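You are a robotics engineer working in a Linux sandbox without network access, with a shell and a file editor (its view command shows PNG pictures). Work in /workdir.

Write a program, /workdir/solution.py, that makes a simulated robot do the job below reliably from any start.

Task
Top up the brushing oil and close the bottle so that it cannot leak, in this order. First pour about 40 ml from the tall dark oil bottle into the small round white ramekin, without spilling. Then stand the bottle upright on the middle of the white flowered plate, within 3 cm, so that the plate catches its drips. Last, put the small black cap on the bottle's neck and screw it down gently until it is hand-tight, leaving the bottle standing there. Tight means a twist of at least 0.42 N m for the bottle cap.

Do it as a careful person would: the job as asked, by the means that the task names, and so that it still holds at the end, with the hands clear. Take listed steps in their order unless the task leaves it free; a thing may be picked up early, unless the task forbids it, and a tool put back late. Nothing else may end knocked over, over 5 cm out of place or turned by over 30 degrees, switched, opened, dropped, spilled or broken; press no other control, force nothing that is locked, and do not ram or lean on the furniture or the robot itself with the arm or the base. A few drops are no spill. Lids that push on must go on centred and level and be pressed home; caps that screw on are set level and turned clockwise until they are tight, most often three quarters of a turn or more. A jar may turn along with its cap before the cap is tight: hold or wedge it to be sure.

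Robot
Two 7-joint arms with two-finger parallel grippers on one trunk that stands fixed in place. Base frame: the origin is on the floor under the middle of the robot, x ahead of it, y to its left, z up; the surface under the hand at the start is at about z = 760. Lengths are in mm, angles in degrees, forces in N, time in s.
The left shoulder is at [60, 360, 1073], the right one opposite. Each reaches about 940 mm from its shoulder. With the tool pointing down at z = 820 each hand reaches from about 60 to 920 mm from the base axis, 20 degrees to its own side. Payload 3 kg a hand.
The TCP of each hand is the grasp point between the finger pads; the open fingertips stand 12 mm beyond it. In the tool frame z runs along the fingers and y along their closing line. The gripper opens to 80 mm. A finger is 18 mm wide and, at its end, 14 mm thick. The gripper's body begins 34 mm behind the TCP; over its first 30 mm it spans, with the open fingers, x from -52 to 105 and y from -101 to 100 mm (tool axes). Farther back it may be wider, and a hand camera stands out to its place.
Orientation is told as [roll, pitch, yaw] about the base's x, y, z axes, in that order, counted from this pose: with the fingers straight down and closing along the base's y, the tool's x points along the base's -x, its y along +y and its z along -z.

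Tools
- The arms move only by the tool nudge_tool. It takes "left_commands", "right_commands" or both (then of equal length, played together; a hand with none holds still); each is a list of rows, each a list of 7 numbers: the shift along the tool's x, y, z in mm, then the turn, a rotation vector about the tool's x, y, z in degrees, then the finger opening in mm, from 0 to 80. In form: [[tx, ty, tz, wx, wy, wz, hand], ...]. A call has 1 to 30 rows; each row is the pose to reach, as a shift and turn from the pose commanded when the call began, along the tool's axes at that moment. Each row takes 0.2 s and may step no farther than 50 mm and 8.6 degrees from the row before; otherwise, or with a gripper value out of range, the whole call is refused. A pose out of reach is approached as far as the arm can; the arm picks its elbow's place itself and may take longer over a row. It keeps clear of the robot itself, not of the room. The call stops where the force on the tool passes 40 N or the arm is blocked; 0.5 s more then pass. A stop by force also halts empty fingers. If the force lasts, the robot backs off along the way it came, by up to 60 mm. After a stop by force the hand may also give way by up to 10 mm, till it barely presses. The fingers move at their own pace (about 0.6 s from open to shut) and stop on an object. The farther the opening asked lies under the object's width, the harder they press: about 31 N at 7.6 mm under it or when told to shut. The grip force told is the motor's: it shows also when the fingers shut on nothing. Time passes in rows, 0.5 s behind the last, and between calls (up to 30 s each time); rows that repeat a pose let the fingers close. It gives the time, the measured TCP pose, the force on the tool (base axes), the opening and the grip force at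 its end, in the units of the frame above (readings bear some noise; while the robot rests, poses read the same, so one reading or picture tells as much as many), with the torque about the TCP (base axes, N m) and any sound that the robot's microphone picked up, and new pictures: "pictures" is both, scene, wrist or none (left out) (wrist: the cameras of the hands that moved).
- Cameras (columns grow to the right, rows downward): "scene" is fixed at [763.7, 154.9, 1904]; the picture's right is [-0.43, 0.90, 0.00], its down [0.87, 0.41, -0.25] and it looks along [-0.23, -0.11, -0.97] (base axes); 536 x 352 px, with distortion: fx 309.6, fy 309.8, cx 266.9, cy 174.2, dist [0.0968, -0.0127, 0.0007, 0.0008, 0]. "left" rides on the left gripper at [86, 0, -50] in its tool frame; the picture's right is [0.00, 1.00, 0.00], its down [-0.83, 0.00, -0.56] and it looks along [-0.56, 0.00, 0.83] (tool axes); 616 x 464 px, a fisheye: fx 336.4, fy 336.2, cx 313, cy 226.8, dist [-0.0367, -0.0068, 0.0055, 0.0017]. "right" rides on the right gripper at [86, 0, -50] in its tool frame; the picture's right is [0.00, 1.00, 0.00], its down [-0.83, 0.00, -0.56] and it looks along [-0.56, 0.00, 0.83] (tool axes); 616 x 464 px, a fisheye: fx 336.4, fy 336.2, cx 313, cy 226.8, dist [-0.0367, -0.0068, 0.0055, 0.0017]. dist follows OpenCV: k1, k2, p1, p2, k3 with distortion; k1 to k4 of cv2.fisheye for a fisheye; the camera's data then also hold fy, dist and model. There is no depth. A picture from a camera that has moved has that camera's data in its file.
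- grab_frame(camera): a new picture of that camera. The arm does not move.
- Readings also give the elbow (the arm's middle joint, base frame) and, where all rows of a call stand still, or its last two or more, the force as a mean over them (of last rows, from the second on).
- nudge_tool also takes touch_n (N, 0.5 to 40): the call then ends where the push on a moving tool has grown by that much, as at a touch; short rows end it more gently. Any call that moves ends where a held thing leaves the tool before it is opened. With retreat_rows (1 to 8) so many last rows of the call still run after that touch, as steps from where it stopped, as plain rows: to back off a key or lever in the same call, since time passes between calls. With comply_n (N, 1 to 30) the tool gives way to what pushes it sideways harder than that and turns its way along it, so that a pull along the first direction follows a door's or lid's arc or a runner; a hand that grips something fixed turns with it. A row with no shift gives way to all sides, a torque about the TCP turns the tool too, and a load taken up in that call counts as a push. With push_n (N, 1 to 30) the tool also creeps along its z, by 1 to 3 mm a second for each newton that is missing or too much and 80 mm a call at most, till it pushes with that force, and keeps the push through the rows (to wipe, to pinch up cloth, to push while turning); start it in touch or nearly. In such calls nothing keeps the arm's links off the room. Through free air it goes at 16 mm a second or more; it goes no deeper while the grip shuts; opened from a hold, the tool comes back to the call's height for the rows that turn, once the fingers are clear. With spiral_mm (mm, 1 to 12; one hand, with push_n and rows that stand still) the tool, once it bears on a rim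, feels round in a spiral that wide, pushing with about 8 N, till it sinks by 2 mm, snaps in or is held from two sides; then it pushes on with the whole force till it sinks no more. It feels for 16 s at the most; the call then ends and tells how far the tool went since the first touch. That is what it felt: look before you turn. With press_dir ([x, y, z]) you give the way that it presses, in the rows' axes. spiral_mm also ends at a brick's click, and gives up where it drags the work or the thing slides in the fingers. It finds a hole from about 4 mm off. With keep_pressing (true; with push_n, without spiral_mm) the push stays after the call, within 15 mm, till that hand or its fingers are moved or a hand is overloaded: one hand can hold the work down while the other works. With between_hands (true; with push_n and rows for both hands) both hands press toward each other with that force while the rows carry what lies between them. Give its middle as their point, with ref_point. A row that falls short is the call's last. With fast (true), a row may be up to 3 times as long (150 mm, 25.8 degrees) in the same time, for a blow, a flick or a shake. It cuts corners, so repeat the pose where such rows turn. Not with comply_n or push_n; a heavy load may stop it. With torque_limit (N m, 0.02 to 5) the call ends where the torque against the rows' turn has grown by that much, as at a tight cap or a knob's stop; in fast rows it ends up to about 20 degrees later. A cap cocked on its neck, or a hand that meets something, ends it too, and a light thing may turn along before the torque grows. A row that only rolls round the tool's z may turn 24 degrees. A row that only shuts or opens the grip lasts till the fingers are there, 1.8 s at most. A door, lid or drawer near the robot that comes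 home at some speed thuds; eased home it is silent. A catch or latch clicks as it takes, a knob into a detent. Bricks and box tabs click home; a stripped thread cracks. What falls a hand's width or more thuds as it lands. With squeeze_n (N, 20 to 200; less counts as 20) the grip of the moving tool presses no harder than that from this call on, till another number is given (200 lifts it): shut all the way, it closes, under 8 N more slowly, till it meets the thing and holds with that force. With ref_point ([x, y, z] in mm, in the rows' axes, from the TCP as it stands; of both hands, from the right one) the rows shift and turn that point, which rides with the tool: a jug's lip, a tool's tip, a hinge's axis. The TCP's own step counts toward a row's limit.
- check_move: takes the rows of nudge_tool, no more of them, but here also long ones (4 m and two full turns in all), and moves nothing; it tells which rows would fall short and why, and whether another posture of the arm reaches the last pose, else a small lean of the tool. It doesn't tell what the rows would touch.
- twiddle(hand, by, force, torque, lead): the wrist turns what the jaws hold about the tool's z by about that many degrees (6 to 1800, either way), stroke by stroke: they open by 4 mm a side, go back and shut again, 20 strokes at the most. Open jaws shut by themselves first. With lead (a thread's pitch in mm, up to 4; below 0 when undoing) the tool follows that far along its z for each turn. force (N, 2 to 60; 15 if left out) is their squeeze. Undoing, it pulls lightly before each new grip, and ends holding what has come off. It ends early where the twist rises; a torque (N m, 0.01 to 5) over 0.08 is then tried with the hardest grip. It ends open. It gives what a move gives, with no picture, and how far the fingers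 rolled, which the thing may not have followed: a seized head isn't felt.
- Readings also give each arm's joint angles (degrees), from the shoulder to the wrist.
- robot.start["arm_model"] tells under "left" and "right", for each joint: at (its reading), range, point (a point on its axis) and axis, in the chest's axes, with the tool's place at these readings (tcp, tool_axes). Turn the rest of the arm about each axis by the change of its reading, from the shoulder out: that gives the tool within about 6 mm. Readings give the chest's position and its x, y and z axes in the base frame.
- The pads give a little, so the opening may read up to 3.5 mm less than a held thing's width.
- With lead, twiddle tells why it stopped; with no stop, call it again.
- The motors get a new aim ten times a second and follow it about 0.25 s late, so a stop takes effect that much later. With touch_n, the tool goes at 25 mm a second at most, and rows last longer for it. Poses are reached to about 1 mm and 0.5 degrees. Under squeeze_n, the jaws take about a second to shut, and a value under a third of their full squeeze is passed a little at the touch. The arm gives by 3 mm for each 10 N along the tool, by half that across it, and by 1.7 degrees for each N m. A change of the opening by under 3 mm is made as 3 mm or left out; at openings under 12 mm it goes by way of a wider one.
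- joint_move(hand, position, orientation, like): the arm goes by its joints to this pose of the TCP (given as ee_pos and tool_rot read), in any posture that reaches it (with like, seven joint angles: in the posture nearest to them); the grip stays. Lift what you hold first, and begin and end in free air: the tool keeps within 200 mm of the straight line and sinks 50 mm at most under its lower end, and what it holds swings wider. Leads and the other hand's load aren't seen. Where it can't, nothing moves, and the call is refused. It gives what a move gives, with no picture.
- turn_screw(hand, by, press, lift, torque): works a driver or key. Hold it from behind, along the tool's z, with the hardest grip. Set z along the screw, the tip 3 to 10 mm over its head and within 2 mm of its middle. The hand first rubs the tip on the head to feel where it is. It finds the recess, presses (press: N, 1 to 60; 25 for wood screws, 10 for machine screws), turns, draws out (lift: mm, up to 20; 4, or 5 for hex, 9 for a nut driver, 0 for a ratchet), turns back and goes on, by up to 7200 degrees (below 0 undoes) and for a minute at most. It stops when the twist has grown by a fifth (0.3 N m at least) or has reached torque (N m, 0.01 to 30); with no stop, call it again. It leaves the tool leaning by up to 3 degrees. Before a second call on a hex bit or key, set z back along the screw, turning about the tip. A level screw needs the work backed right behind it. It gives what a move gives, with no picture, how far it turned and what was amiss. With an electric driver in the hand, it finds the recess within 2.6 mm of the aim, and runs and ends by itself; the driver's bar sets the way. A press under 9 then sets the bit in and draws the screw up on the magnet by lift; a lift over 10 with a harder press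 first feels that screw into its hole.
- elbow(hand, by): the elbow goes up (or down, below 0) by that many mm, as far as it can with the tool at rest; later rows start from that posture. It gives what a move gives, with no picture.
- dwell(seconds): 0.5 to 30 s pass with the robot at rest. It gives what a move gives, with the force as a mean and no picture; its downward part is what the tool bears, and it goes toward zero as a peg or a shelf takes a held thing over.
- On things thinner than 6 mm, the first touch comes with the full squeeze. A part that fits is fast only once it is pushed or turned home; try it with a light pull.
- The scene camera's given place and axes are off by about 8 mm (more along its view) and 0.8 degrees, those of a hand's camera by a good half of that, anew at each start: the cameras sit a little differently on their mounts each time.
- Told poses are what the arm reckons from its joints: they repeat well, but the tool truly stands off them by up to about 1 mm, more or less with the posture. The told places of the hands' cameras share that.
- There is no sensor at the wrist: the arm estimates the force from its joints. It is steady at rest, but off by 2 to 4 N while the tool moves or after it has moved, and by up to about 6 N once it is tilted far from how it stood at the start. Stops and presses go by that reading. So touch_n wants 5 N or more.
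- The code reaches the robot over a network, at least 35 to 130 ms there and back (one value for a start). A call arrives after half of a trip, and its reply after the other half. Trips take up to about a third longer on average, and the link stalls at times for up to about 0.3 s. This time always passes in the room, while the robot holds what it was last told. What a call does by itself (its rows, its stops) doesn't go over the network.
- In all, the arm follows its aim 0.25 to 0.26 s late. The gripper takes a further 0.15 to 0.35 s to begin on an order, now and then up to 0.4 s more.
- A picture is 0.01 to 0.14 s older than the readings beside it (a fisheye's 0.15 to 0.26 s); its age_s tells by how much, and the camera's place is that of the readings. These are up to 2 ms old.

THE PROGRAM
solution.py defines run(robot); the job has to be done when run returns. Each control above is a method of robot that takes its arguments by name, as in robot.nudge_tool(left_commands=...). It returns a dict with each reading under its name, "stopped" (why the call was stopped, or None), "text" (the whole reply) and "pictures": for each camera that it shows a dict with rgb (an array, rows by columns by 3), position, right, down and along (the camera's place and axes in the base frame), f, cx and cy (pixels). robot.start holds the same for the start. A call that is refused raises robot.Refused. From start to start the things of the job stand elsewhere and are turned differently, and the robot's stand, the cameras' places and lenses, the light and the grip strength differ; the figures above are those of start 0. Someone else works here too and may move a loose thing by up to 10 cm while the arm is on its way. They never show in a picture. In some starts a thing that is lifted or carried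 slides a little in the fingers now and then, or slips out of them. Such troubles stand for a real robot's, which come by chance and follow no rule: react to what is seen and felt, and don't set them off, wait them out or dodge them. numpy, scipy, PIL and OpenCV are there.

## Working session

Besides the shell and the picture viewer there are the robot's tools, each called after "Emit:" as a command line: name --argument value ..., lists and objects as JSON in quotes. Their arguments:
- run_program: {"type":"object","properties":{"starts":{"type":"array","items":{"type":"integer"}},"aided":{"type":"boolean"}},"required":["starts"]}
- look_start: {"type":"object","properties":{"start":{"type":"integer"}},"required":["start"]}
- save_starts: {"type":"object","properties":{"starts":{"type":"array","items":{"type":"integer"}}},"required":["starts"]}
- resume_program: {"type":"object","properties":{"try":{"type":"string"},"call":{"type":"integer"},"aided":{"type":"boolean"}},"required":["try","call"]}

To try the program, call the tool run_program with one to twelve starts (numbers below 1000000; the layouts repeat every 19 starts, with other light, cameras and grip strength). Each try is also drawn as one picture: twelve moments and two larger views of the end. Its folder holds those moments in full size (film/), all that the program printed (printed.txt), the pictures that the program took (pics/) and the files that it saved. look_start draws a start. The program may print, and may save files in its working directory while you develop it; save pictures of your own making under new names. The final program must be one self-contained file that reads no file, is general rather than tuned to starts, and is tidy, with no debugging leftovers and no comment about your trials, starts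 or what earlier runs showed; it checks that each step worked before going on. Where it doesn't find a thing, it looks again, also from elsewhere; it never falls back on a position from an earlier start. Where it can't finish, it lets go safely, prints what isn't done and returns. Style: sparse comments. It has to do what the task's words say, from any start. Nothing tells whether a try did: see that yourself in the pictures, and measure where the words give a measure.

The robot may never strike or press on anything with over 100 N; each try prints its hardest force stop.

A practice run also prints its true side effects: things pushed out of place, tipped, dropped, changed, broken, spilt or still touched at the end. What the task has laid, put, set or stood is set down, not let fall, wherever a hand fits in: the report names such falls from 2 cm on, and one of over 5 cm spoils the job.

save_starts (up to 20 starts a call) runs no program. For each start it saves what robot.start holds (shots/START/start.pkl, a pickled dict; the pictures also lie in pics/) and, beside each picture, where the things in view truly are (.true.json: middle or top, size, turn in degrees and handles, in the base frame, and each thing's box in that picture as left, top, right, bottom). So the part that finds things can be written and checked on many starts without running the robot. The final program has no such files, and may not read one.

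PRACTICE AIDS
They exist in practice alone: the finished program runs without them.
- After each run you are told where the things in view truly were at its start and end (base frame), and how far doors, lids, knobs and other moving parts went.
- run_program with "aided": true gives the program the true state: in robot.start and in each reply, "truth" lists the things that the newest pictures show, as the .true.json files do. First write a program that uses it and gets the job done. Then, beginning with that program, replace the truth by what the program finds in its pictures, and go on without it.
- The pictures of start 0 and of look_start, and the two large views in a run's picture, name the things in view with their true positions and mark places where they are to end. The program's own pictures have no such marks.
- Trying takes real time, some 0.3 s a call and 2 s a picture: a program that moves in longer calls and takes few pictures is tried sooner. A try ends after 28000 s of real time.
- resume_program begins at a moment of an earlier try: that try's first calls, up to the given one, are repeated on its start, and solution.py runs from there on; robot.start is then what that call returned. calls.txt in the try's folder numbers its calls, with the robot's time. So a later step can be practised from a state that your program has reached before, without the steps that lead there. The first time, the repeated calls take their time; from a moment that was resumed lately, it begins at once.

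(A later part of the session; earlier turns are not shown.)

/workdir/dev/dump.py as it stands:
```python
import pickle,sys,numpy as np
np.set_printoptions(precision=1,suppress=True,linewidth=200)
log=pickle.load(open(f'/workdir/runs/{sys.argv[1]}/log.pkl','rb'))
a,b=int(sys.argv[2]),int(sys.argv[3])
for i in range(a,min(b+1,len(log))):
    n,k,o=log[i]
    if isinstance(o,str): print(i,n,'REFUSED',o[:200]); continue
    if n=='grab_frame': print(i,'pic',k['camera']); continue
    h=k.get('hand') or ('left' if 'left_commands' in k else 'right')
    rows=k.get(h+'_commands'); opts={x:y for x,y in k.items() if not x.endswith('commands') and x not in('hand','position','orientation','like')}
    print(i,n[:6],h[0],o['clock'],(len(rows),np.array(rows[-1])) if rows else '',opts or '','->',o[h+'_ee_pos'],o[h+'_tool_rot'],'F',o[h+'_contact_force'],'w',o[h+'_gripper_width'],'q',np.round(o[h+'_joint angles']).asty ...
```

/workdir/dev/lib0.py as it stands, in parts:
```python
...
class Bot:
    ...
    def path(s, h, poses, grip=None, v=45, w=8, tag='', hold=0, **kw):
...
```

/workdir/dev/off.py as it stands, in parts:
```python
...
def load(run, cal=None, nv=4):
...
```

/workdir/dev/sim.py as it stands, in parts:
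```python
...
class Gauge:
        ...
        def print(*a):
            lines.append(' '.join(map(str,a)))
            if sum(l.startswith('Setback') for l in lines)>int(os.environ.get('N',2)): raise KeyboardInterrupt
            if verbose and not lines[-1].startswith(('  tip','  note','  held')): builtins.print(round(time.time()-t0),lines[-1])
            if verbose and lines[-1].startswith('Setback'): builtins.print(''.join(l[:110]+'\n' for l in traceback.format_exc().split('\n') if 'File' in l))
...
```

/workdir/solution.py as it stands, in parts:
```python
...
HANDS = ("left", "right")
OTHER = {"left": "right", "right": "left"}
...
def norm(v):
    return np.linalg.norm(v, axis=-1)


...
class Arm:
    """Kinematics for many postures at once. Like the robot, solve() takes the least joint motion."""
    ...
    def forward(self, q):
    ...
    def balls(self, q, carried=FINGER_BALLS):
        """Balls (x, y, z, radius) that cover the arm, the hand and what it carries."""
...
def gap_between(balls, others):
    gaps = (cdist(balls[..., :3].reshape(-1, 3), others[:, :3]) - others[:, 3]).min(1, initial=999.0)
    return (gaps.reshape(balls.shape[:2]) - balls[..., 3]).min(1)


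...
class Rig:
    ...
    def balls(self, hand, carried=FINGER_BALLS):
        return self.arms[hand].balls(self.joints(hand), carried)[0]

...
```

Emit:
run_program --starts '[121,122,123,124,125,126,127,128,129,130,131,132]'

```text
start 121: the program ran to its end; ended at 380 s after 227 calls; force stops 0; side effects: none; picture: runs/028_start121/film.png
truly, at the start (base frame, mm): olive oil bottle middle [717.0, -12.0, 913.0], turned 69.0 degrees; oil dish middle [356.0, -272.0, 783.0], turned -60.0 degrees; plate top [533.0, 7.0, 765.0], turned 3.0 degrees
truly, at the end (base frame, mm): olive oil bottle middle [533.0, 7.0, 918.0], turned 45.0 degrees; oil dish middle [356.0, -272.0, 783.0], turned -60.0 degrees; plate top [533.0, 7.0, 765.0], turned 3.0 degrees; bottle cap middle [533.0, 7.0, 1066.0], turned -1.0 degrees
Poured 39 ml.
The bottle stands 0 mm from the plate's middle.
The cap is tight at 0.60 N m after 371 degrees.
The bottle stands 1 mm from the plate's middle.
Done.
real 1135

start 122: the program ran to its end; ended at 286 s after 208 calls; force stops 0; side effects: none; picture: runs/028_start122/film.png
truly, at the start (base frame, mm): olive oil bottle middle [873.0, -68.0, 913.0], turned -44.0 degrees; oil dish middle [334.0, -337.0, 783.0], turned 130.0 degrees; plate top [372.0, -63.0, 765.0], turned -97.0 degrees; mozzarella piece middle [634.0, -319.0, 795.0], turned -87.0 degrees; mozzarella piece middle [664.0, -342.0, 805.0], turned -89.0 degrees; mozzarella piece middle [632.0, -294.0, 794.0], turned -80.0 degrees
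truly, at the end (base frame, mm): olive oil bottle middle [373.0, -67.0, 918.0], turned -151.0 degrees; oil dish middle [334.0, -337.0, 783.0], turned 130.0 degrees; plate top [372.0, -63.0, 765.0], turned -97.0 degrees; bottle cap middle [373.0, -67.0, 1066.0], turned -125.0 degrees; mozzarella piece middle [634.0, -319.0, 795.0], turned -87.0 degrees; mozzarella piece middle [664.0, -342.0, 805.0], turned -89.0 degrees; mozzarella piece middle [632.0, -294.0, 794.0], turned -80.0 degrees
Poured 38 ml.
The bottle stands 2 mm from the plate's middle.
The cap is tight at 0.60 N m after 361 degrees.
The bottle stands 5 mm from the plate's middle.
Done.
real 1035

start 123: the program ran to its end; ended at 362 s after 227 calls; force stops 0; side effects: none; picture: runs/028_start123/film.png
truly, at the start (base frame, mm): olive oil bottle middle [773.0, -65.0, 913.0], turned 21.0 degrees; oil dish middle [370.0, -117.0, 783.0], turned -163.0 degrees; plate top [598.0, -28.0, 765.0], turned 84.0 degrees
truly, at the end (base frame, mm): olive oil bottle middle [600.0, -29.0, 918.0], turned 29.0 degrees; oil dish middle [370.0, -117.0, 783.0], turned -163.0 degrees; bottle cap middle [600.0, -29.0, 1066.0], turned -85.0 degrees
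Poured 37 ml.
The bottle stands 1 mm from the plate's middle.
The cap is tight at 0.60 N m after 352 degrees.
The bottle stands 5 mm from the plate's middle.
Done.
real 1008

start 124: the program ran to its end; ended at 367 s after 254 calls; force stops 0; side effects: none; picture: runs/028_start124/film.png
truly, at the start (base frame, mm): olive oil bottle middle [840.0, -42.0, 913.0], turned -166.0 degrees; oil dish middle [386.0, -412.0, 783.0], turned 13.0 degrees; plate top [485.0, 25.0, 765.0], turned -74.0 degrees; mozzarella piece middle [582.0, -294.0, 794.0], turned -80.0 degrees; mozzarella piece middle [621.0, -313.0, 801.0], turned -56.0 degrees; mozzarella piece middle [614.0, -342.0, 805.0], turned -89.0 degrees; mozzarella piece middle [584.0, -319.0, 795.0], turned -87.0 degrees; square bowl middle [634.0, -285.0, 804.0], turned -90.0 degrees; mozzarella piece middle [603.0, -292.0, 791.0], turned -92.0 degrees; mozzarella piece middle [599.0, -264.0, 790.0], turned -100.0 degrees; mozzarella piece middle [638.0, -348.0, 798.0], turned -91.0 degrees
truly, at the end (base frame, mm): olive oil bottle middle [489.0, 24.0, 918.0], turned -120.0 degrees; oil dish middle [386.0, -412.0, 783.0], turned 13.0 degrees; plate top [485.0, 25.0, 765.0], turned -74.0 degrees; bottle cap middle [489.0, 24.0, 1066.0], turned -109.0 degrees; mozzarella piece middle [582.0, -294.0, 794.0], turned -80.0 degrees; mozzarella piece middle [621.0, -313.0, 801.0], turned -56.0 degrees; mozzarella piece middle [614.0, -342.0, 805.0], turned -89.0 degrees; mozzarella piece middle [584.0, -319.0, 795.0], turned -87.0 degrees; square bowl middle [634.0, -285.0, 804.0], turned -90.0 degrees; mozzarella piece middle [603.0, -292.0, 791.0], turned -92.0 degrees; mozzarella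 piece middle [599.0, -264.0, 790.0], turned -100.0 degrees; mozzarella piece middle [638.0, -348.0, 798.0], turned -91.0 degrees
Poured 38 ml.
The bottle stands 3 mm from the plate's middle.
Setback in the step 'screw the cap on': the right arm was stopped: it fell short.
The cap is tight at 0.60 N m after 327 degrees.
The bottle stands 6 mm from the plate's middle.
Done.
real 1114

start 125: the program ran to its end; ended at 323 s after 227 calls; force stops 0; side effects: none; picture: runs/028_start125/film.png
truly, at the start (base frame, mm): olive oil bottle middle [797.0, -65.0, 913.0], turned 45.0 degrees; oil dish middle [403.0, -442.0, 783.0], turned -42.0 degrees; plate top [494.0, -72.0, 765.0], turned -93.0 degrees
truly, at the end (base frame, mm): olive oil bottle middle [494.0, -69.0, 918.0], turned -45.0 degrees; oil dish middle [403.0, -442.0, 783.0], turned -42.0 degrees; plate top [494.0, -72.0, 765.0], turned -93.0 degrees; bottle cap middle [494.0, -69.0, 1066.0], turned -87.0 degrees
Poured 39 ml.
The bottle stands 3 mm from the plate's middle.
The cap is tight at 0.60 N m after 335 degrees.
The bottle stands 2 mm from the plate's middle.
Done.
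real 1097

start 126: the program ran to its end; ended at 343 s after 231 calls; force stops 0; side effects: none; picture: runs/028_start126/film.png
truly, at the start (base frame, mm): olive oil bottle middle [851.0, -31.0, 913.0], turned 112.0 degrees; oil dish middle [334.0, -206.0, 783.0], turned -173.0 degrees; plate top [547.0, 19.0, 765.0], turned 40.0 degrees; mozzarella piece middle [632.0, -295.0, 794.0], turned -80.0 degrees
truly, at the end (base frame, mm): olive oil bottle middle [549.0, 15.0, 918.0], turned 120.0 degrees; oil dish middle [334.0, -206.0, 783.0], turned -173.0 degrees; bottle cap middle [549.0, 15.0, 1066.0], turned -34.0 degrees; mozzarella piece middle [632.0, -295.0, 794.0], turned -80.0 degrees
Poured 39 ml.
The bottle stands 2 mm from the plate's middle.
The cap is tight at 0.60 N m after 348 degrees.
The bottle stands 6 mm from the plate's middle.
Done.
real 1038

start 127: the program ran to its end; ended at 319 s after 232 calls; force stops 0; side effects: none; picture: runs/028_start127/film.png
truly, at the start (base frame, mm): olive oil bottle middle [757.0, -46.0, 913.0], turned 48.0 degrees; oil dish middle [322.0, -341.0, 783.0], turned 40.0 degrees; plate top [409.0, -137.0, 765.0], turned -84.0 degrees
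truly, at the end (base frame, mm): olive oil bottle middle [410.0, -136.0, 918.0], turned 14.0 degrees; oil dish middle [322.0, -341.0, 783.0], turned 40.0 degrees; bottle cap middle [410.0, -136.0, 1066.0], turned -65.0 degrees
Poured 39 ml.
The bottle stands 1 mm from the plate's middle.
The cap is tight at 0.60 N m after 348 degrees.
The bottle stands 0 mm from the plate's middle.
Done.
real 1067

start 128: the program ran to its end; ended at 405 s after 327 calls; force stops 0; side effects: oil bottle/cap tipped; oil bottle/cap on the floor; picture: runs/028_start128/film.png
truly, at the start (base frame, mm): olive oil bottle middle [790.0, -16.0, 913.0], turned -135.0 degrees; oil dish middle [331.0, -313.0, 783.0], turned 126.0 degrees; plate top [330.0, -28.0, 765.0], turned -6.0 degrees
truly, at the end (base frame, mm): olive oil bottle middle [330.0, -27.0, 918.0], turned -15.0 degrees; oil dish middle [331.0, -313.0, 783.0], turned 126.0 degrees; plate top [330.0, -28.0, 765.0], turned -6.0 degrees; pepper mill middle [770.0, 190.0, 850.0], turned -90.0 degrees
Poured 37 ml.
The bottle stands 1 mm from the plate's middle.
Setback in the step 'screw the cap on': the cap slipped from the fingers.
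Setback in the step 'screw the cap on': the cap slipped from the fingers.
Setback in the step 'screw the cap on': the left arm found no free way.
Setback in the step 'screw the cap on': the left arm found no free way.
Setback in the step 'screw the cap on': the left arm found no free way.
Setback in the step 'screw the cap on': the left arm found no free way.
Setback in the step 'screw the cap on': the left arm found no free way.
Setback in the step 'screw the cap on': the left arm found no free way.
Setback in the step 'screw the cap on': the left arm found no free way.
Setback in the step 'screw the cap on': the left arm found no free way.
Setback in the step 'screw the cap on': the left arm found no free way.
Not done: screw the cap on.
real 1119

start 129: the program ran to its end; ended at 360 s after 249 calls; force stops 0; side effects: none; picture: runs/028_start129/film.png
truly, at the start (base frame, mm): olive oil bottle middle [699.0, 67.0, 913.0], turned -53.0 degrees; oil dish middle [430.0, -299.0, 783.0], turned -10.0 degrees; plate top [500.0, 0.0, 765.0], turned -90.0 degrees; pepper mill middle [770.0, 190.0, 850.0], turned -90.0 degrees; mozzarella piece middle [582.0, -295.0, 794.0], turned -80.0 degrees; mozzarella piece middle [599.0, -265.0, 790.0], turned -100.0 degrees; mozzarella piece middle [621.0, -313.0, 801.0], turned -56.0 degrees; basil sprig middle [545.0, -90.0, 786.0], turned -98.0 degrees; square bowl middle [634.0, -285.0, 804.0], turned -90.0 degrees; mozzarella piece middle [584.0, -319.0, 795.0], turned -87.0 degrees; mozzarella piece middle [603.0, -292.0, 791.0], turned -92.0 degrees; mozzarella piece middle [613.0, -342.0, 805.0], turned -89.0 degrees; mozzarella piece middle [613.0, -285.0, 778.0], turned -104.0 degrees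; mozzarella piece middle [628.0, -313.0, 786.0], turned -84.0 degrees; mozzarella piece middle [597.0, -335.0, 784.0], turned -98.0 degrees
truly, at the end (base frame, mm): olive oil bottle middle [500.0, -1.0, 918.0], turned -45.0 degrees; oil dish middle [430.0, -299.0, 783.0], turned -10.0 degrees; plate top [500.0, 0.0, 765.0], turned -90.0 degrees; bottle cap middle [500.0, -1.0, 1066.0], turned 73.0 degrees; pepper mill middle [770.0, 190.0, 850.0], turned -90.0 degrees; mozzarella piece middle [582.0, -295.0, 794.0], turned -80.0 degrees; mozzarella piece middle [599.0, -265.0, 790.0], turned -100.0 degrees; mozzarella piece middle [621.0, -313.0, 801.0], turned -56.0 degrees; basil sprig middle [544.0, -92.0, 785.0], turned -96.0 degrees; square bowl middle [634.0, -285.0, 804.0], turned -90.0 degrees; mozzarella piece middle [584.0, -319.0, 795.0], turned -87.0 degrees; mozzarella piece middle [603.0, -292.0, 791.0], turned -92.0 degrees; mozzarella piece middle [613.0, -342.0, 805.0], turned -89.0 degrees; mozzarella piece middle [613.0, -285.0, 778.0], turned -104.0 degrees; mozzarella piece middle [628.0, -313.0, 786.0], turned -84.0 degrees
Poured 40 ml.
The bottle stands 1 mm from the plate's middle.
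Setback in the step 'screw the cap on': the right arm was stopped: it fell short.
The cap is tight at 0.60 N m after 353 degrees.
The bottle stands 0 mm from the plate's middle.
Done.
real 1128

start 130: the program ran to its end; ended at 300 s after 220 calls; force stops 0; side effects: none; picture: runs/028_start130/film.png
truly, at the start (base frame, mm): olive oil bottle middle [833.0, -80.0, 913.0], turned 14.0 degrees; oil dish middle [314.0, 33.0, 783.0], turned 12.0 degrees; plate top [525.0, 12.0, 765.0], turned -60.0 degrees
truly, at the end (base frame, mm): olive oil bottle middle [525.0, 9.0, 918.0], turned -105.0 degrees; oil dish middle [314.0, 33.0, 783.0], turned 12.0 degrees; plate top [525.0, 12.0, 765.0], turned -60.0 degrees; bottle cap middle [525.0, 9.0, 1066.0], turned -88.0 degrees
Poured 39 ml.
The bottle stands 2 mm from the plate's middle.
The cap is tight at 0.60 N m after 350 degrees.
The bottle stands 3 mm from the plate's middle.
Done.
real 1017

start 131: the program ran to its end; ended at 318 s after 219 calls; force stops 0; side effects: none; picture: runs/028_start131/film.png
truly, at the start (base frame, mm): olive oil bottle middle [827.0, -59.0, 913.0], turned 3.0 degrees; oil dish middle [280.0, -297.0, 783.0], turned -174.0 degrees; plate top [441.0, -86.0, 765.0], turned -113.0 degrees; mozzarella piece middle [582.0, -344.0, 794.0], turned -80.0 degrees; mozzarella piece middle [621.0, -363.0, 801.0], turned -56.0 degrees; mozzarella piece middle [584.0, -369.0, 795.0], turned -87.0 degrees
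truly, at the end (base frame, mm): olive oil bottle middle [439.0, -88.0, 918.0], turned 10.0 degrees; oil dish middle [280.0, -297.0, 783.0], turned -174.0 degrees; plate top [441.0, -86.0, 765.0], turned -113.0 degrees; bottle cap middle [439.0, -88.0, 1066.0], turned 160.0 degrees; mozzarella piece middle [582.0, -344.0, 794.0], turned -80.0 degrees; mozzarella piece middle [621.0, -363.0, 801.0], turned -56.0 degrees; mozzarella piece middle [584.0, -369.0, 795.0], turned -87.0 degrees
Poured 38 ml.
The bottle stands 1 mm from the plate's middle.
The cap is tight at 0.60 N m after 378 degrees.
The bottle stands 4 mm from the plate's middle.
Done.
real 995

start 132: the program ran to its end; ended at 327 s after 230 calls; force stops 0; side effects: none; picture: runs/028_start132/film.png
truly, at the start (base frame, mm): olive oil bottle middle [800.0, -24.0, 913.0], turned -148.0 degrees; oil dish middle [292.0, -72.0, 783.0], turned -68.0 degrees; plate top [556.0, 10.0, 765.0], turned 143.0 degrees
truly, at the end (base frame, mm): olive oil bottle middle [557.0, 12.0, 918.0], turned 89.0 degrees; oil dish middle [292.0, -72.0, 783.0], turned -68.0 degrees; plate top [556.0, 10.0, 765.0], turned 143.0 degrees; bottle cap middle [557.0, 12.0, 1066.0], turned -85.0 degrees
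Poured 38 ml.
The bottle stands 4 mm from the plate's middle.
The cap is tight at 0.60 N m after 350 degrees.
The bottle stands 0 mm from the plate's middle.
Done.
real 1054
```

```bash
cd /workdir; grep -v -E " tip | held " runs/028_start128/debug.txt | tail -n +20 | cut -c1-220; for s in 124 129; do echo == $s; grep -v -E " tip | held |hollow" runs/028_start$s/debug.txt | grep -B8 -A8 "fell short" | cut -c1-220; done
```

```text
[39]   plan 5 5 1.2 [ 412.4 -453.2  867.3  120.    98.    40. ]
[47]   note ramekin (array([ 331.4, -316. ]), 0.98, 63)
[50]   note ramekin (array([ 330.7, -315.1]), 0.98, 63)
[67]   slid
[130] Poured 37 ml.
[130]   plan 3 3 0.04 [ 330.8  -29.4 1043.   165.     0.     0. ]
[137]   note plate (array([328.9, -29.1]), 1.0, 63)
[139]   note plate (array([328.9, -30. ]), 0.87, 55)
[141]   set down bottle stopped in row 9 (right hand): the force on the tool changed by as much as was asked; the  [328.6 -29.1 918.4]
[144]   note bottle (array([328.4, -29.5]), 0.98, 196)
[144] The bottle stands 1 mm from the plate's middle.
[152]   hollow 0.01 257
[152]   note cap (array([801. ,  82.1]), 1.0, 65)
[152]   steady option right 165.20050546987744 0.07 1.01 2.11
[152]   grasp right 188.0 [328.4 -29.5 918.  165.2   0.    0. ] 0.07
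[161]   note bottle (array([328.4, -26.7]), 0.77, 299)
[164]   note bottle (array([328.5, -26.7]), 0.9, 392)
[167]   note bottle (array([328.7, -26.3]), 0.96, 373)
[170]   note bottle (array([328.6, -26.3]), 0.96, 309)
[172]   note bottle (array([327.5, -28.3]), 0.95, 171)
[174]   note plate (array([328.6, -29.3]), 0.85, 51)
[179]   cap plan left 1.84 [ 0.   0.  17.2] [ 801.    82.1  960.  -140.     0.     0. ] [ 328.   -26.5 1061.  -240.     0.     0. ] [0. 0. 1.]
[180]   hollow 0.0 300
[180]   note cap (array([800. ,  81.7]), 1.0, 64)
[182]   hollow 0.03 192
[182]   note cap (array([800. ,  81.6]), 1.0, 65)
[184]   hollow 0.09 140
[184]   note cap (array([800. ,  81.4]), 1.0, 68)
[187] Setback in the step 'screw the cap on': the cap slipped from the fingers.
[203]   hollow -0.08 288
[203]   note cap (array([871. , 125.8]), 1.0, 67)
[205]   hollow -0.07 255
[205]   note cap (array([869.6, 123.8]), 1.0, 66)
[210]   draw left 1.32 [ -0.3 -47.   31. ] [869.6 123.8 760.  -10.    0.    0. ] [834.6  63.2 760.  -10.    0.    0. ]
[219]   hollow 0.03 257
[219]   note cap (array([836.9,  65.3]), 1.0, 64)
[219]   steady option right 165.19996073843816 0.07 1.38 2.06
[219]   grasp right 188.0 [328.  -26.5 918.  165.2   0.    0. ] 0.07
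[228]   note bottle (array([328.7, -27.3]), 0.8, 310)
[231]   note bottle (array([329., -27.]), 0.9, 396)
[234]   note bottle (array([328.9, -26.9]), 0.95, 371)
[237]   note bottle (array([329. , -26.7]), 0.97, 319)
[239]   note bottle (array([327.9, -28.7]), 0.94, 172)
[241]   note plate (array([328.8, -29.6]), 0.87, 54)
[244]   cap plan left 1.8 [ 0.  0. 17.] [836.9  65.3 960.  -30.    0.    0. ] [ 328.5  -26.6 1061.   -70.     0.     0. ] [0. 0. 1.]
[245]   hollow -0.02 248
[245]   note cap (array([837.7,  62.8]), 1.0, 56)
[247]   hollow -0.07 152
[247]   note cap (array([839. ,  64.1]), 1.0, 69)
[249]   hollow -0.03 113
[249]   note cap (array([839.6,  64. ]), 1.0, 71)
[252] Setback in the step 'screw the cap on': the cap slipped from the fingers.
[264]   note cap None
[269]   note cap None
[272]   note cap None
[275]   note cap None
[279]   note cap None
[286]   note cap None
[289]   note cap (array([ 876.6, -496.9,   22.4]), 0.88, 36)
[289] Setback in the step 'screw the cap on': the left arm found no free way.
[295] Setback in the step 'screw the cap on': the left arm found no free way.
[299] Setback in the step 'screw the cap on': the left arm found no free way.
[303] Setback in the step 'screw the cap on': the left arm found no free way.
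[307] Setback in the step 'screw the cap on': the left arm found no free way.
[311] Setback in the step 'screw the cap on': the left arm found no free way.
[315] Setback in the step 'screw the cap on': the left arm found no free way.
[319] Setback in the step 'screw the cap on': the left arm found no free way.
[323] Setback in the step 'screw the cap on': the left arm found no free way.
[327] Not done: screw the cap on.
== 124
[148]   set down bottle stopped in row 10 (left hand): the force on the tool changed by as much as was asked; the  [490.   24.  916.1]
[151]   note bottle (array([492.,  22.]), 0.73, 157)
[151] The bottle stands 3 mm from the plate's middle.
[163]   note cap (array([802.3,  80.7]), 1.0, 66)
[163]   steady option right 150.19729378788685 0.14 1.08 1000.14
[163]   steady option right -29.80270621211315 0.15 1.08 2.34
[165]   grasp right 188.0 [492.   22.  918.  -29.8   0.    0. ] 0.15
[174]   note bottle (array([490. ,  23.4]), 0.84, 319)
[175] Setback in the step 'screw the cap on': the right arm was stopped: it fell short.
[189]   note cap (array([801.9,  79.3]), 1.0, 64)
[189]   steady option right -29.80270621211315 0.12 1.03 2.52
[189]   steady option right 150.19729378788685 0.14 1.03 1000.14
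[189]   steady option right 60.19729378788685 0.3 1.03 2.05
[189]   grasp right 188.0 [490.   23.4 918.   60.2   0.    0. ] 0.3
[201]   note bottle (array([488.8,  20.7]), 0.77, 291)
[204]   note bottle (array([488.8,  20.8]), 0.77, 337)
[207]   note bottle (array([488.6,  20.7]), 0.79, 308)
== 129
[148]   set down bottle stopped in row 9 (left hand): the force on the tool changed by as much as was asked; the c [498.9   0.3 918.2]
[151]   note bottle (array([498.5,   0.9]), 0.96, 192)
[151] The bottle stands 1 mm from the plate's middle.
[166]   note cap (array([799.8,  79.3]), 1.0, 64)
[166]   steady option right 135.09678161092995 0.06 1.05 1000.06
[166]   steady option right -44.90321838907005 0.12 1.05 2.4
[168]   grasp right 188.0 [498.5   0.9 918.  -44.9   0.    0. ] 0.12
[179]   note bottle (array([498.2,  -0.8]), 0.97, 373)
[180] Setback in the step 'screw the cap on': the right arm was stopped: it fell short.
[193]   note cap (array([800. ,  81.2]), 1.0, 65)
[193]   steady option right 135.09678161092995 0.07 1.04 1000.07
[193]   steady option right -44.90321838907005 0.09 1.04 2.67
[193]   grasp right 188.0 [498.2  -0.8 918.  -44.9   0.    0. ] 0.09
[201]   note bottle (array([498.3,  -1.5]), 0.95, 360)
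[204]   note bottle (array([498.4,  -1.5]), 0.95, 414)
[207]   note bottle (array([498.3,  -1.8]), 0.94, 372)
[210]   note bottle (array([498.2,  -1.6]), 0.91, 280)
```

View /workdir/runs/028_start128/film.png

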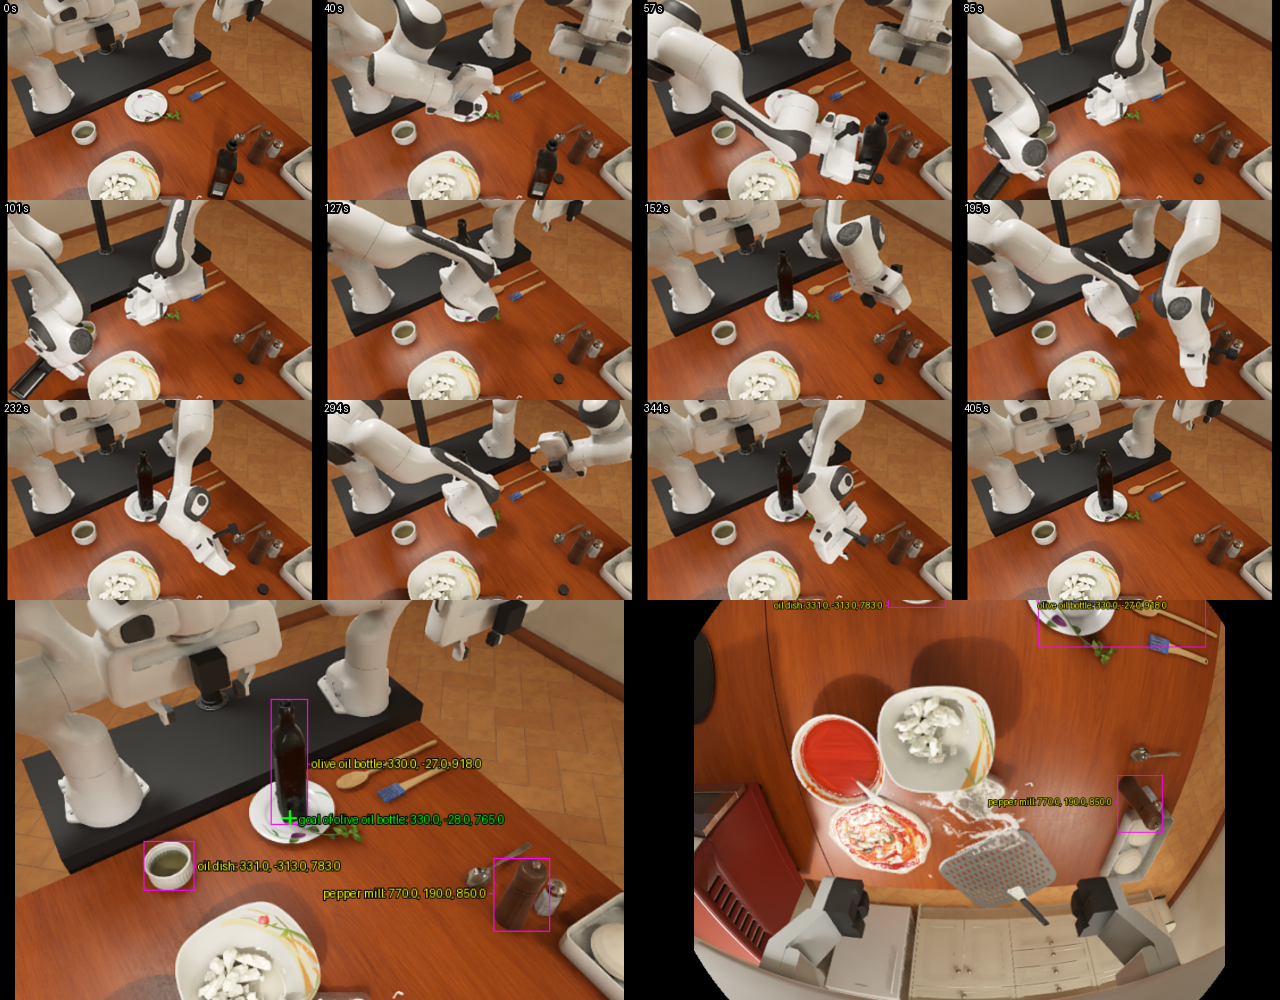

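```bash
cd /workdir && cat > dev/slips.py <<'E'
import pickle,glob,sys,numpy as np
np.set_printoptions(precision=1,suppress=True,linewidth=200)
for f in sorted(glob.glob('runs/*/log.pkl')):
    if int(f.split('/')[1][:3])<int(sys.argv[1]): continue
    t=open(f.replace('log.pkl','debug.txt')).read()
    if 'cap slipped' not in t: continue
    L=pickle.load(open(f,'rb'))
    for i,(name,kw,out) in enumerate(L):
        if isinstance(out,dict) and 'left the tool' in (out.get('stopped') or ''):
            h='left' if 'left_commands' in kw else 'right'
            pv=[o for n,k,o in L[:i] if isinstance(o,dict) and n!='grab_frame'][-1]
            print(f.split('/')[1],i,h,out['stopped'][:18],'from',np.array(pv[h+'_ee_pos']),np.array(pv[h+'_tool_rot']),'w',pv[h+'_gripper_width'],'F',pv[h+'_grasp_force'],'at',np.array(out[h+'_ee_pos']),round(out['clock']-pv['clock'],1),[l for l in out['text'].split('\n') if 'sound' in l or 'thud' in l])
E
python3 dev/slips.py 0
```

```text
Traceback (most recent call last):
  File "/workdir/dev/slips.py", line 5, in <module>
    t=open(f.replace('log.pkl','debug.txt')).read()
      ~~~~^^^^^^^^^^^^^^^^^^^^^^^^^^^^^^^^^^
FileNotFoundError: [Errno 2] No such file or directory: 'runs/002_start0/debug.txt'
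```

```bash
cd /workdir && python3 dev/dump.py 028_start124 166 177 | cut -c1-220;  python3 dev/dump.py 028_start129 172 182 | cut -c1-220; python3 dev/dump.py 028_start129 194 204 | cut -c1-220
```

```text
166 joint_ l 190.3   -> [601.4, 175.3, 1195.4] [-1.6, 9.0, -36.9] F [0.3, 2.7, -0.7] w 80.0 q [  5   8  16  88  -3  93 -16] 
167 joint_ l 191.8   -> [625.0, 147.5, 1134.8] [-15.1, 6.0, -73.8] F [0.2, 0.3, -0.3] w 80.0 q [ -7  22  33  81  -6  96 -47] 
168 joint_ l 193.4   -> [646.8, 142.6, 1107.3] [-19.5, -13.4, -105.5] F [-1.2, 1.3, 0.6] w 80.0 q [-18  35  48  74  -9  98 -79] 
169 joint_ l 194.9   -> [675.2, 175.9, 1120.1] [0.3, -33.7, -140.0] F [0.2, 2.0, -0.7] w 80.0 q [ -30   48   66   67  -12  101 -110] 
170 joint_ r 196.4   -> [502.5, -186.9, 1173.4] [-22.5, 21.2, 44.4] F [-2.8, 2.3, -2.6] w 80.0 q [ 28  -8   4 113 -26  90 -13] 
171 joint_ r 197.9   -> [470.7, -70.7, 1167.9] [-34.1, 53.6, 80.8] F [-3.5, 3.0, -3.1] w 80.0 q [ 39   0  16 113 -53  98 -35] 
172 joint_ r 199.8   -> [375.6, 88.6, 1193.2] [-13.4, 90.0, 136.9] F [-0.2, 2.0, -3.2] w 80.0 q [ 75   8   4 113 -80 106 -57] 
173 pic left
174 pic right
175 nudge_ r 201.3 (11, array([-160.2,   -0.3,   -2.3,   -0.1,    0. ,   -0. ,   80. ]))  -> [375.2, 89.0, 1143.3] [-85.9, 90.0, 64.3] F [-2.1, 2.5, -4.5] w 80.0 q [ 75  12   4 115 -79 105 -51] 
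176 joint_move REFUSED it found no way there; nothing moved
177 joint_ r 203.6   -> [529.3, -156.8, 1232.1] [-55.3, 39.1, 54.3] F [-3.5, 2.8, -3.7] w 80.0 q [ 44  -6   0 114 -61  94 -22] 
172 joint_ l 191.8   -> [682.0, 155.6, 1120.3] [0.0, -33.9, -140.0] F [-1.1, 2.0, -1.9] w 80.0 q [ -25   50   64   62  -12  102 -109] 
173 joint_ r 193.2   -> [486.2, -127.6, 1190.8] [-19.1, 6.3, 27.5] F [0.0, 0.2, 1.2] w 80.0 q [ 23  -9  12 111 -16  87   8] 
174 joint_ r 194.4   -> [456.4, -67.4, 1204.9] [-36.4, 18.0, 49.2] F [-0.4, -0.5, 1.6] w 80.0 q [ 29  -5  21 108 -34  94  -3] 
175 joint_ r 195.6   -> [470.6, -35.8, 1180.8] [-39.8, 43.0, 67.0] F [0.5, 2.1, 2.4] w 80.0 q [ 45   5  12 103 -48 102 -23] 
176 joint_ r 196.8   -> [468.6, 15.3, 1168.9] [-41.2, 70.2, 80.4] F [1.2, 2.7, 3.8] w 80.0 q [ 62  16   2  99 -63 110 -43] 
177 joint_ r 198.0   -> [403.7, 94.7, 1192.7] [17.6, 89.9, 152.6] F [2.0, 2.1, 3.8] w 80.0 q [ 73  20   2  97 -76 117 -59] 
178 pic left
179 pic right
180 nudge_ r 199.9 (10, array([-159.7,    0.8,    0.6,    0.1,    0.1,    0. ,   80. ]))  -> [403.3, 95.0, 1094.6] [-2.8, 90.0, 132.3] F [3.7, 2.3, 3.5] w 80.0 q [ 72  27   3 100 -72 114 -49] 
181 joint_ l 201.5   -> [656.1, 87.3, 1132.4] [-8.8, -12.6, -112.7] F [0.1, 1.6, -1.8] w 80.0 q [-14  33  50  74 -11  90 -81] 
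182 joint_ l 203.0   -> [633.2, 61.1, 1167.7] [1.9, -0.5, -86.9] F [0.7, 0.7, -0.3] w 80.0 q [ -5  18  39  85 -12  79 -52] 
194 joint_ l 224.4   -> [693.0, 181.5, 1058.5] [0.4, -8.6, -117.5] F [1.3, 0.7, 1.1] w 80.0 q [  -7   22   25   92   -1   69 -101] 
195 joint_ l 225.8   -> [618.0, 207.6, 1120.1] [0.1, -33.5, -120.1] F [-0.8, 2.0, -0.9] w 80.0 q [ -20   13   28   98   25   85 -118] 
196 joint_ r 228.0   -> [534.3, -212.4, 1153.2] [-14.6, 19.8, 19.1] F [-0.1, 0.6, 0.5] w 80.0 q [ 13   2  10 103 -14  96   2] 
197 joint_ r 229.5   -> [459.8, -169.8, 1243.8] [-37.1, 43.6, 44.0] F [-1.4, 1.3, 3.1] w 80.0 q [ 24  -3  21 103 -41 116 -22] 
198 joint_ r 230.9   -> [460.3, -52.4, 1220.2] [-41.6, 65.5, 68.4] F [1.2, 2.3, 3.2] w 80.0 q [ 44   9  18 100 -60 118 -40] 
199 joint_ r 232.2   -> [402.8, 93.6, 1193.2] [150.6, 90.0, -74.4] F [2.6, 1.9, 3.6] w 80.0 q [ 64  21  13  97 -78 120 -58] 
200 pic left
201 pic right
202 nudge_ r 235.1 (11, array([-160.2,   -0. ,    0.8,    0.1,   -0. ,    0. ,   80. ]))  -> [403.0, 92.6, 1032.9] [-166.1, 90.0, -31.1] F [3.1, 1.8, 3.3] w 80.0 q [ 64  33  13 100 -74 116 -42] 
203 pic left
204 pic right
```

```bash
cd /workdir && sed -i "s/t=open(f.replace('log.pkl','debug.txt')).read()/import os\n    if not os.path.exists(f.replace('log.pkl','debug.txt')): continue\n    t=open(f.replace('log.pkl','debug.txt')).read()/" dev/slips.py && python3 dev/slips.py 0; cat > dev/e40.py <<'E'
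import pickle,sys,numpy as np
sys.path.insert(0,'.')
from solution import *
for run,i in (('028_start124',175),('028_start129',180)):
    L=pickle.load(open(f'runs/{run}/log.pkl','rb'))
    o=L[i][2]; print(o['text'][:400])
    arms={h:Arm(L[0][2],h) for h in HANDS}
    B={h:arms[h].balls(np.array(o[h+'_joint angles']))[0] for h in HANDS}
    d=cdist(B['left'][:,:3],B['right'][:,:3])-B['left'][:,3:]-B['right'][:,3]
    k=np.unravel_index(d.argmin(),d.shape); print(d.min(),k,B['left'][k[0]],B['right'][k[1]])
E
python3 dev/e40.py
```

```text
024_start71 180 left stopped in row 6 ( from [799.3  82.3 776.6] [   0.    26.  -140.3] w 32.4 F 37.9 at [799.2  82.2 889.6] 1.9 []
025_start103 198 left stopped in row 16  from [850.9  79.9 778.7] [   0.2   40.  -149.7] w 32.6 F 34.8 at [ 820.3   71.  1138.6] 3.8 ['heard: thud, thud']
025_start111 219 left stopped in row 13  from [799.1  79.7 776.3] [ -0.3 -10.3 -29.9] w 32.6 F 31.0 at [ 799.    80.7 1103.6] 3.2 ['heard: thud']
026_start106 192 left stopped in row 15  from [801.3  27.7 775.6] [  0.   18.1 140.4] w 32.3 F 28.4 at [ 788.3   22.8 1135.4] 3.5 ['heard: thud']
026_start117 222 right stopped in row 9 ( from [750.8  30.8 775.9] [ -0.3 -18.   80.1] w 32.6 F 39.5 at [751.3  30.9 988.3] 2.2 ['heard: thud']
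028_start128 187 left stopped in row 9 ( from [800.3  80.9 776.6] [   0.    25.8 -140.3] w 32.3 F 41.5 at [800.4  81.4 974.8] 2.1 ['heard: thud']
028_start128 252 left stopped in row 16  from [839.8  63.7 776.5] [ -0.1 -24.2 -30. ] w 32.5 F 42.2 at [ 791.3   56.9 1136.3] 3.9 ['heard: thud']
clock: 201.3
left_ee_pos: [675.7, 176.2, 1120.1]
left_tool_rot: [0.1, -33.7, -139.8]
left_contact_force: [-0.1, 1.3, -1.5]
left_torque: [0.1, -0.14, 0.11]
left_gripper_width: 80.0
left_grasp_force: 0.0
left_joint angles: [-29.8, 48.4, 65.7, 66.9, -11.5, 101.1, -109.8]
left_elbow: [322.0, 423.0, 1256.9]
right_ee_pos: [375.2, 89.0, 1143.3]
right_tool_rot: [-85.9, 90.0, 64.3]
right_contact_force: [-2
95.88882990414248 (np.int64(1), np.int64(11)) [ 162.6  418.8 1178.    68. ] [ 163.2  210.8 1143.5   47. ]
clock: 199.9
left_ee_pos: [682.3, 155.0, 1120.2]
left_tool_rot: [-0.1, -33.9, -139.8]
left_contact_force: [-1.3, 2.1, -1.7]
left_torque: [-0.09, 0.06, 0.29]
left_gripper_width: 80.0
left_grasp_force: 0.1
left_joint angles: [-24.8, 50.2, 63.9, 61.9, -11.8, 102.5, -108.7]
left_elbow: [333.0, 405.0, 1247.1]
right_ee_pos: [403.3, 95.0, 1094.6]
right_tool_rot: [-2.8, 90.0, 132.3]
right_contact_force: [
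58.8451601484569 (np.int64(1), np.int64(11)) [ 170.5  411.  1174.2   68. ] [ 230.3  268.1 1095.2   47. ]
```

```bash
cd /workdir && cat > dev/e40.py <<'E'
import pickle,sys,numpy as np
sys.path.insert(0,'.')
from solution import *
for run,i in (('028_start124',175),('028_start129',180),('028_start129',202)):
    L=pickle.load(open(f'runs/{run}/log.pkl','rb'))
    o=L[i][2]; print(o['text'][-420:])
    arms={h:Arm(L[0][2],h) for h in HANDS}
    B={h:arms[h].balls(np.array(o[h+'_joint angles']))[0] for h in HANDS}
    columns = [(*arm.shoulder[:2], arm.shoulder[2] + z, 92) for arm in arms.values() for z in (-300, -200, -100, 0)]
    body = np.array(columns + [(-90, 0, z, 70) for z in range(800, 1600, 100)])
    X=B['right'][5:]
    d=cdist(body[:,:3],X[:,:3])-body[:,3:]-X[:,3]
    k=np.unravel_index(d.argmin(),d.shape); print(d.min(),k,body[k[0]],X[k[1]])
    print(arms['right'].forward(o['right_joint angles'])[2][0]); print(arms['left'].forward(o['left_joint angles'])[2][0])
E
python3 dev/e40.py
```

```text
e: 0.1
right_joint angles: [74.6, 12.1, 4.0, 115.1, -79.3, 105.0, -51.2]
right_elbow: [93.0, -217.0, 1365.2]
right hand out of reach, approached as far as the arm can: row 3 (row 3: the arm would meet the other arm; short by 3.0 mm and 0.0 degrees)
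right joints allow a turn about the tool's z of: [170.0, -150.0]
chest position: [-0.0, 0.1, 1073.1]
chest axes: [[1.0, 0.0, 0.0001], [0.0, 1.0, 0.0], [-0.0001, 0.0, 1.0]]
55.643371780441726 (np.int64(3), np.int64(6)) [  60.1  360.1 1073.1   92. ] [ 163.2  210.8 1143.5   47. ]
[[  60.1 -359.9 1073.1]
 [  60.1 -359.9 1073.1]
 [  77.7 -296.  1382. ]
 [  93.5 -216.9 1364.8]
 [ 162.   132.3 1198.5]
 [ 162.   132.3 1198.5]
 [ 289.   138.7 1143.5]]
[[  60.1  360.1 1073.1]
 [  60.1  360.1 1073.1]
 [ 265.2  477.5 1282.9]
 [ 322.2  423.5 1257.4]
 [ 690.5  297.5 1309.1]
 [ 690.5  297.5 1309.1]
 [ 717.9  211.9 1203.7]]
sp_force: 0.0
right_joint angles: [72.2, 27.1, 3.2, 99.7, -71.9, 114.4, -48.8]
right_elbow: [122.1, -151.9, 1317.1]
right hand out of reach, approached as far as the arm can: row 6 (row 6: the arm would meet the other arm; short by 21.0 mm and 0.0 degrees)
right joints allow a turn about the tool's z of: [160.0, -160.0]
chest position: [0.2, 0.1, 1073.0]
chest axes: [[1.0, 0.0, 0.0], [0.0, 1.0, 0.0], [0.0, 0.0, 1.0]]
55.603177248103606 (np.int64(3), np.int64(6)) [  60.3  360.1 1073.    92. ] [ 230.3  268.1 1095.2   47. ]
[[  60.1 -359.9 1073. ]
 [  60.1 -359.9 1073. ]
 [ 104.2 -222.9 1354.3]
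 [ 122.2 -151.6 1316.8]
 [ 210.3  194.3 1153.1]
 [ 210.3  194.3 1153.1]
 [ 332.9  165.6 1095. ]]
[[  60.3  360.1 1073. ]
 [  60.3  360.1 1073. ]
 [ 280.7  461.9 1275.3]
 [ 332.8  404.3 1247.5]
 [ 699.3  277.  1308.5]
 [ 699.3  277.  1308.5]
 [ 725.1  190.  1203.7]]
t_contact_force: [3.1, 1.8, 3.3]
right_mean force: [3.09, 1.96, 3.12]
right_torque: [0.09, -0.34, -0.55]
right_gripper_width: 80.0
right_grasp_force: 0.0
right_joint angles: [64.0, 33.1, 12.8, 99.9, -73.5, 116.0, -42.0]
right_elbow: [149.1, -135.9, 1294.0]
right joints allow a turn about the tool's z of: [160.0, -160.0]
chest position: [0.2, 0.1, 1073.0]
chest axes: [[1.0, 0.0, 0.0], [0.0, 1.0, 0.0], [0.0, 0.0, 1.0]]
59.278946652782196 (np.int64(3), np.int64(6)) [  60.3  360.1 1073.    92. ] [ 229.9  265.9 1032.1   47. ]
[[  60.1 -359.9 1073. ]
 [  60.1 -359.9 1073. ]
 [ 135.8 -204.8 1337.7]
 [ 148.9 -136.2 1293.8]
 [ 215.   197.5 1097.5]
 [ 215.   197.5 1097.5]
 [ 332.5  163.5 1032.2]]
[[  60.3  360.1 1073. ]
 [  60.3  360.1 1073. ]
 [ 126.1  383.8 1381.2]
 [ 206.1  371.5 1365. ]
 [ 591.6  315.4 1315.3]
 [ 591.6  315.4 1315.3]
 [ 646.4  254.3 1203.6]]
```

```bash
cd /workdir && cat > dev/e41.py <<'E'
import pickle,sys,glob,re,numpy as np
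sys.path.insert(0,'.')
from solution import *
for f in sorted(glob.glob('runs/02[2-9]*/log.pkl')):
    L=pickle.load(open(f,'rb'))
    if 'arm_model' not in L[0][2]: continue
    arms={h:Arm(L[0][2],h) for h in HANDS}
    O=[(i,n,o) for i,(n,k,o) in enumerate(L) if isinstance(o,dict) and 'left_joint angles' in o]
    B={h:arms[h].balls(np.array([o[h+'_joint angles'] for i,n,o in O])) for h in HANDS}
    g=np.min([gap_between(B[h],np.r_[arms[OTHER[h]].shoulder,92][None]) for h in HANDS],0)
    sh=[(i,re.findall(r'\(row.*?\)',o['text'])[0][:70]) for i,n,o in O if 'out of reach' in o['text']]
    ref=[(i,o[:40]) for i,(n,k,o) in enumerate(L) if isinstance(o,str)]
    if g.min()<90 or sh or ref: print(f.split('/')[1],round(g.min()),O[g.argmin()][:2],sh,ref)
E
python3 dev/e41.py; du -sh runs; df -h . | tail -1
```

```text
024_start62 27 (140, 'nudge_tool') [] []
024_start67 36 (228, 'joint_move') [] []
024_start71 281 (274, 'nudge_tool') [(183, '(row 10: the arm would meet the other arm; short by 6.0 mm and 0.0 deg')] []
024_start72 60 (174, 'nudge_tool') [] []
024_start74 40 (174, 'nudge_tool') [] []
024_start75 57 (53, 'nudge_tool') [] []
025_start100 53 (154, 'nudge_tool') [] []
025_start105 69 (150, 'joint_move') [] []
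025_start110 63 (200, 'nudge_tool') [] []
025_start111 76 (225, 'joint_move') [] []
026_start100 31 (147, 'nudge_tool') [] []
026_start111 78 (223, 'joint_move') [] []
026_start113 60 (55, 'nudge_tool') [] []
026_start119 31 (148, 'nudge_tool') [] []
028_start121 85 (181, 'nudge_tool') [] []
028_start124 56 (175, 'nudge_tool') [(175, '(row 3: the arm would meet the other arm; short by 3.0 mm and 0.0 degr')] [(176, 'it found no way there; nothing moved')]
028_start129 55 (184, 'joint_move') [(180, '(row 6: the arm would meet the other arm; short by 21.0 mm and 0.0 deg')] []
028_start131 50 (153, 'joint_move') [] []
028_start132 25 (47, 'joint_move') [] []
7.5G	runs
/dev/vda        252G   11G   71G  14% /
```

```bash
cd /workdir && cat > dev/e42.py <<'E'
import pickle,sys,glob,re,os,numpy as np
sys.path.insert(0,'.')
from solution import *
if not os.path.exists('tmp/qs.pkl'):
    D=[]
    for f in sorted(glob.glob('runs/02[2-9]*/log.pkl')):
        L=pickle.load(open(f,'rb'))
        if 'arm_model' not in L[0][2]: continue
        arms={h:Arm(L[0][2],h) for h in HANDS}
        O=[(i,n,o) for i,(n,k,o) in enumerate(L) if isinstance(o,dict) and 'left_joint angles' in o and n!='grab_frame']
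        Q={h:np.array([o[h+'_joint angles'] for i,n,o in O]) for h in HANDS}
        D.append((f.split('/')[1],[i for i,_,_ in O],['out of reach' in o['text'] for _,_,o in O],{h:arms[h].balls(Q[h]) for h in HANDS},{h:arms[h].forward(Q[h]) for h in HANDS}))
    pickle.dump(D,open('tmp/qs.pkl','wb'))
D=pickle.load(open('tmp/qs.pkl','rb'))
def test(name,fn):
    rows=[]
    for run,idx,bad,B,F in D:
        g=[]
        for h in HANDS:
            c=fn(F[OTHER[h]],-1 if OTHER[h]=='left' else 1)
            g.append((norm(B[h][...,:3]-c[:,None])-B[h][...,3]).min(1))
        g=np.min(g,0); rows.append((round(g.min()),run[-8:],[round(x) for x in g[np.array(bad)]]))
    print(name,sorted(rows)[:7],[r for r in rows if r[2]])
for k in (-120,-60,60,120): test(f'ax{k}',lambda F,m:F[2][:,1]+m*k*F[3][:,1])
for k in (0.3,0.5,0.7,1): test(f'up{k}',lambda F,m:F[2][:,1]+k*(F[2][:,2]-F[2][:,1]))
E
python3 dev/e42.py | cut -c1-330
```

```text
ax-120 [(132, 'start132', []), (172, '_start67', []), (181, 'start113', []), (186, '_start62', []), (187, 'start100', []), (188, 'start119', []), (190, '_start75', [])] [(438, '_start71', [632]), (236, 'start124', [262]), (198, 'start129', [252])]
ax-60 [(115, 'start132', []), (142, '_start67', []), (147, '_start62', []), (149, 'start100', []), (150, 'start119', []), (163, 'start113', []), (166, '_start75', [])] [(402, '_start71', [586]), (197, 'start124', [204]), (169, 'start129', [198])]
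ax60 [(89, 'start131', []), (90, '_start74', []), (92, 'start100', []), (94, '_start67', []), (94, 'start124', [94]), (98, '_start62', []), (103, '_start72', [])] [(351, '_start71', [502]), (94, 'start124', [94]), (104, 'start129', [104])]
ax120 [(44, 'start131', []), (47, 'start124', [47]), (49, 'start100', []), (52, 'start110', []), (53, 'start129', [53]), (54, '_start72', []), (56, '_start67', [])] [(298, '_start71', [465]), (47, 'start124', [47]), (53, 'start129', [53])]
up0.3 [(88, 'start132', []), (118, 'start129', [118]), (125, '_start62', []), (125, '_start72', []), (125, '_start75', []), (126, 'start110', []), (127, '_start67', [])] [(355, '_start71', [493]), (142, 'start124', [142]), (118, 'start129', [118])]
up0.5 [(98, 'start132', []), (110, 'start110', []), (110, 'start129', [127]), (111, '_start72', []), (112, '_start75', []), (113, 'start113', []), (126, 'start111', [])] [(354, '_start71', [468]), (162, 'start124', [164]), (110, 'start129', [127])]
up0.7 [(118, 'start110', []), (119, 'start129', [156]), (120, '_start75', []), (121, '_start72', []), (121, 'start113', []), (130, 'start132', []), (137, 'start111', [])] [(358, '_start71', [450]), (190, 'start124', [200]), (119, 'start129', [156])]
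up1 [(163, '_start75', []), (166, 'start113', []), (167, 'start110', []), (169, 'start129', [222]), (173, '_start72', []), (180, '_start74', []), (182, 'start111', [])] [(364, '_start71', [435]), (253, 'start124', [271]), (169, 'start129', [222])]
```

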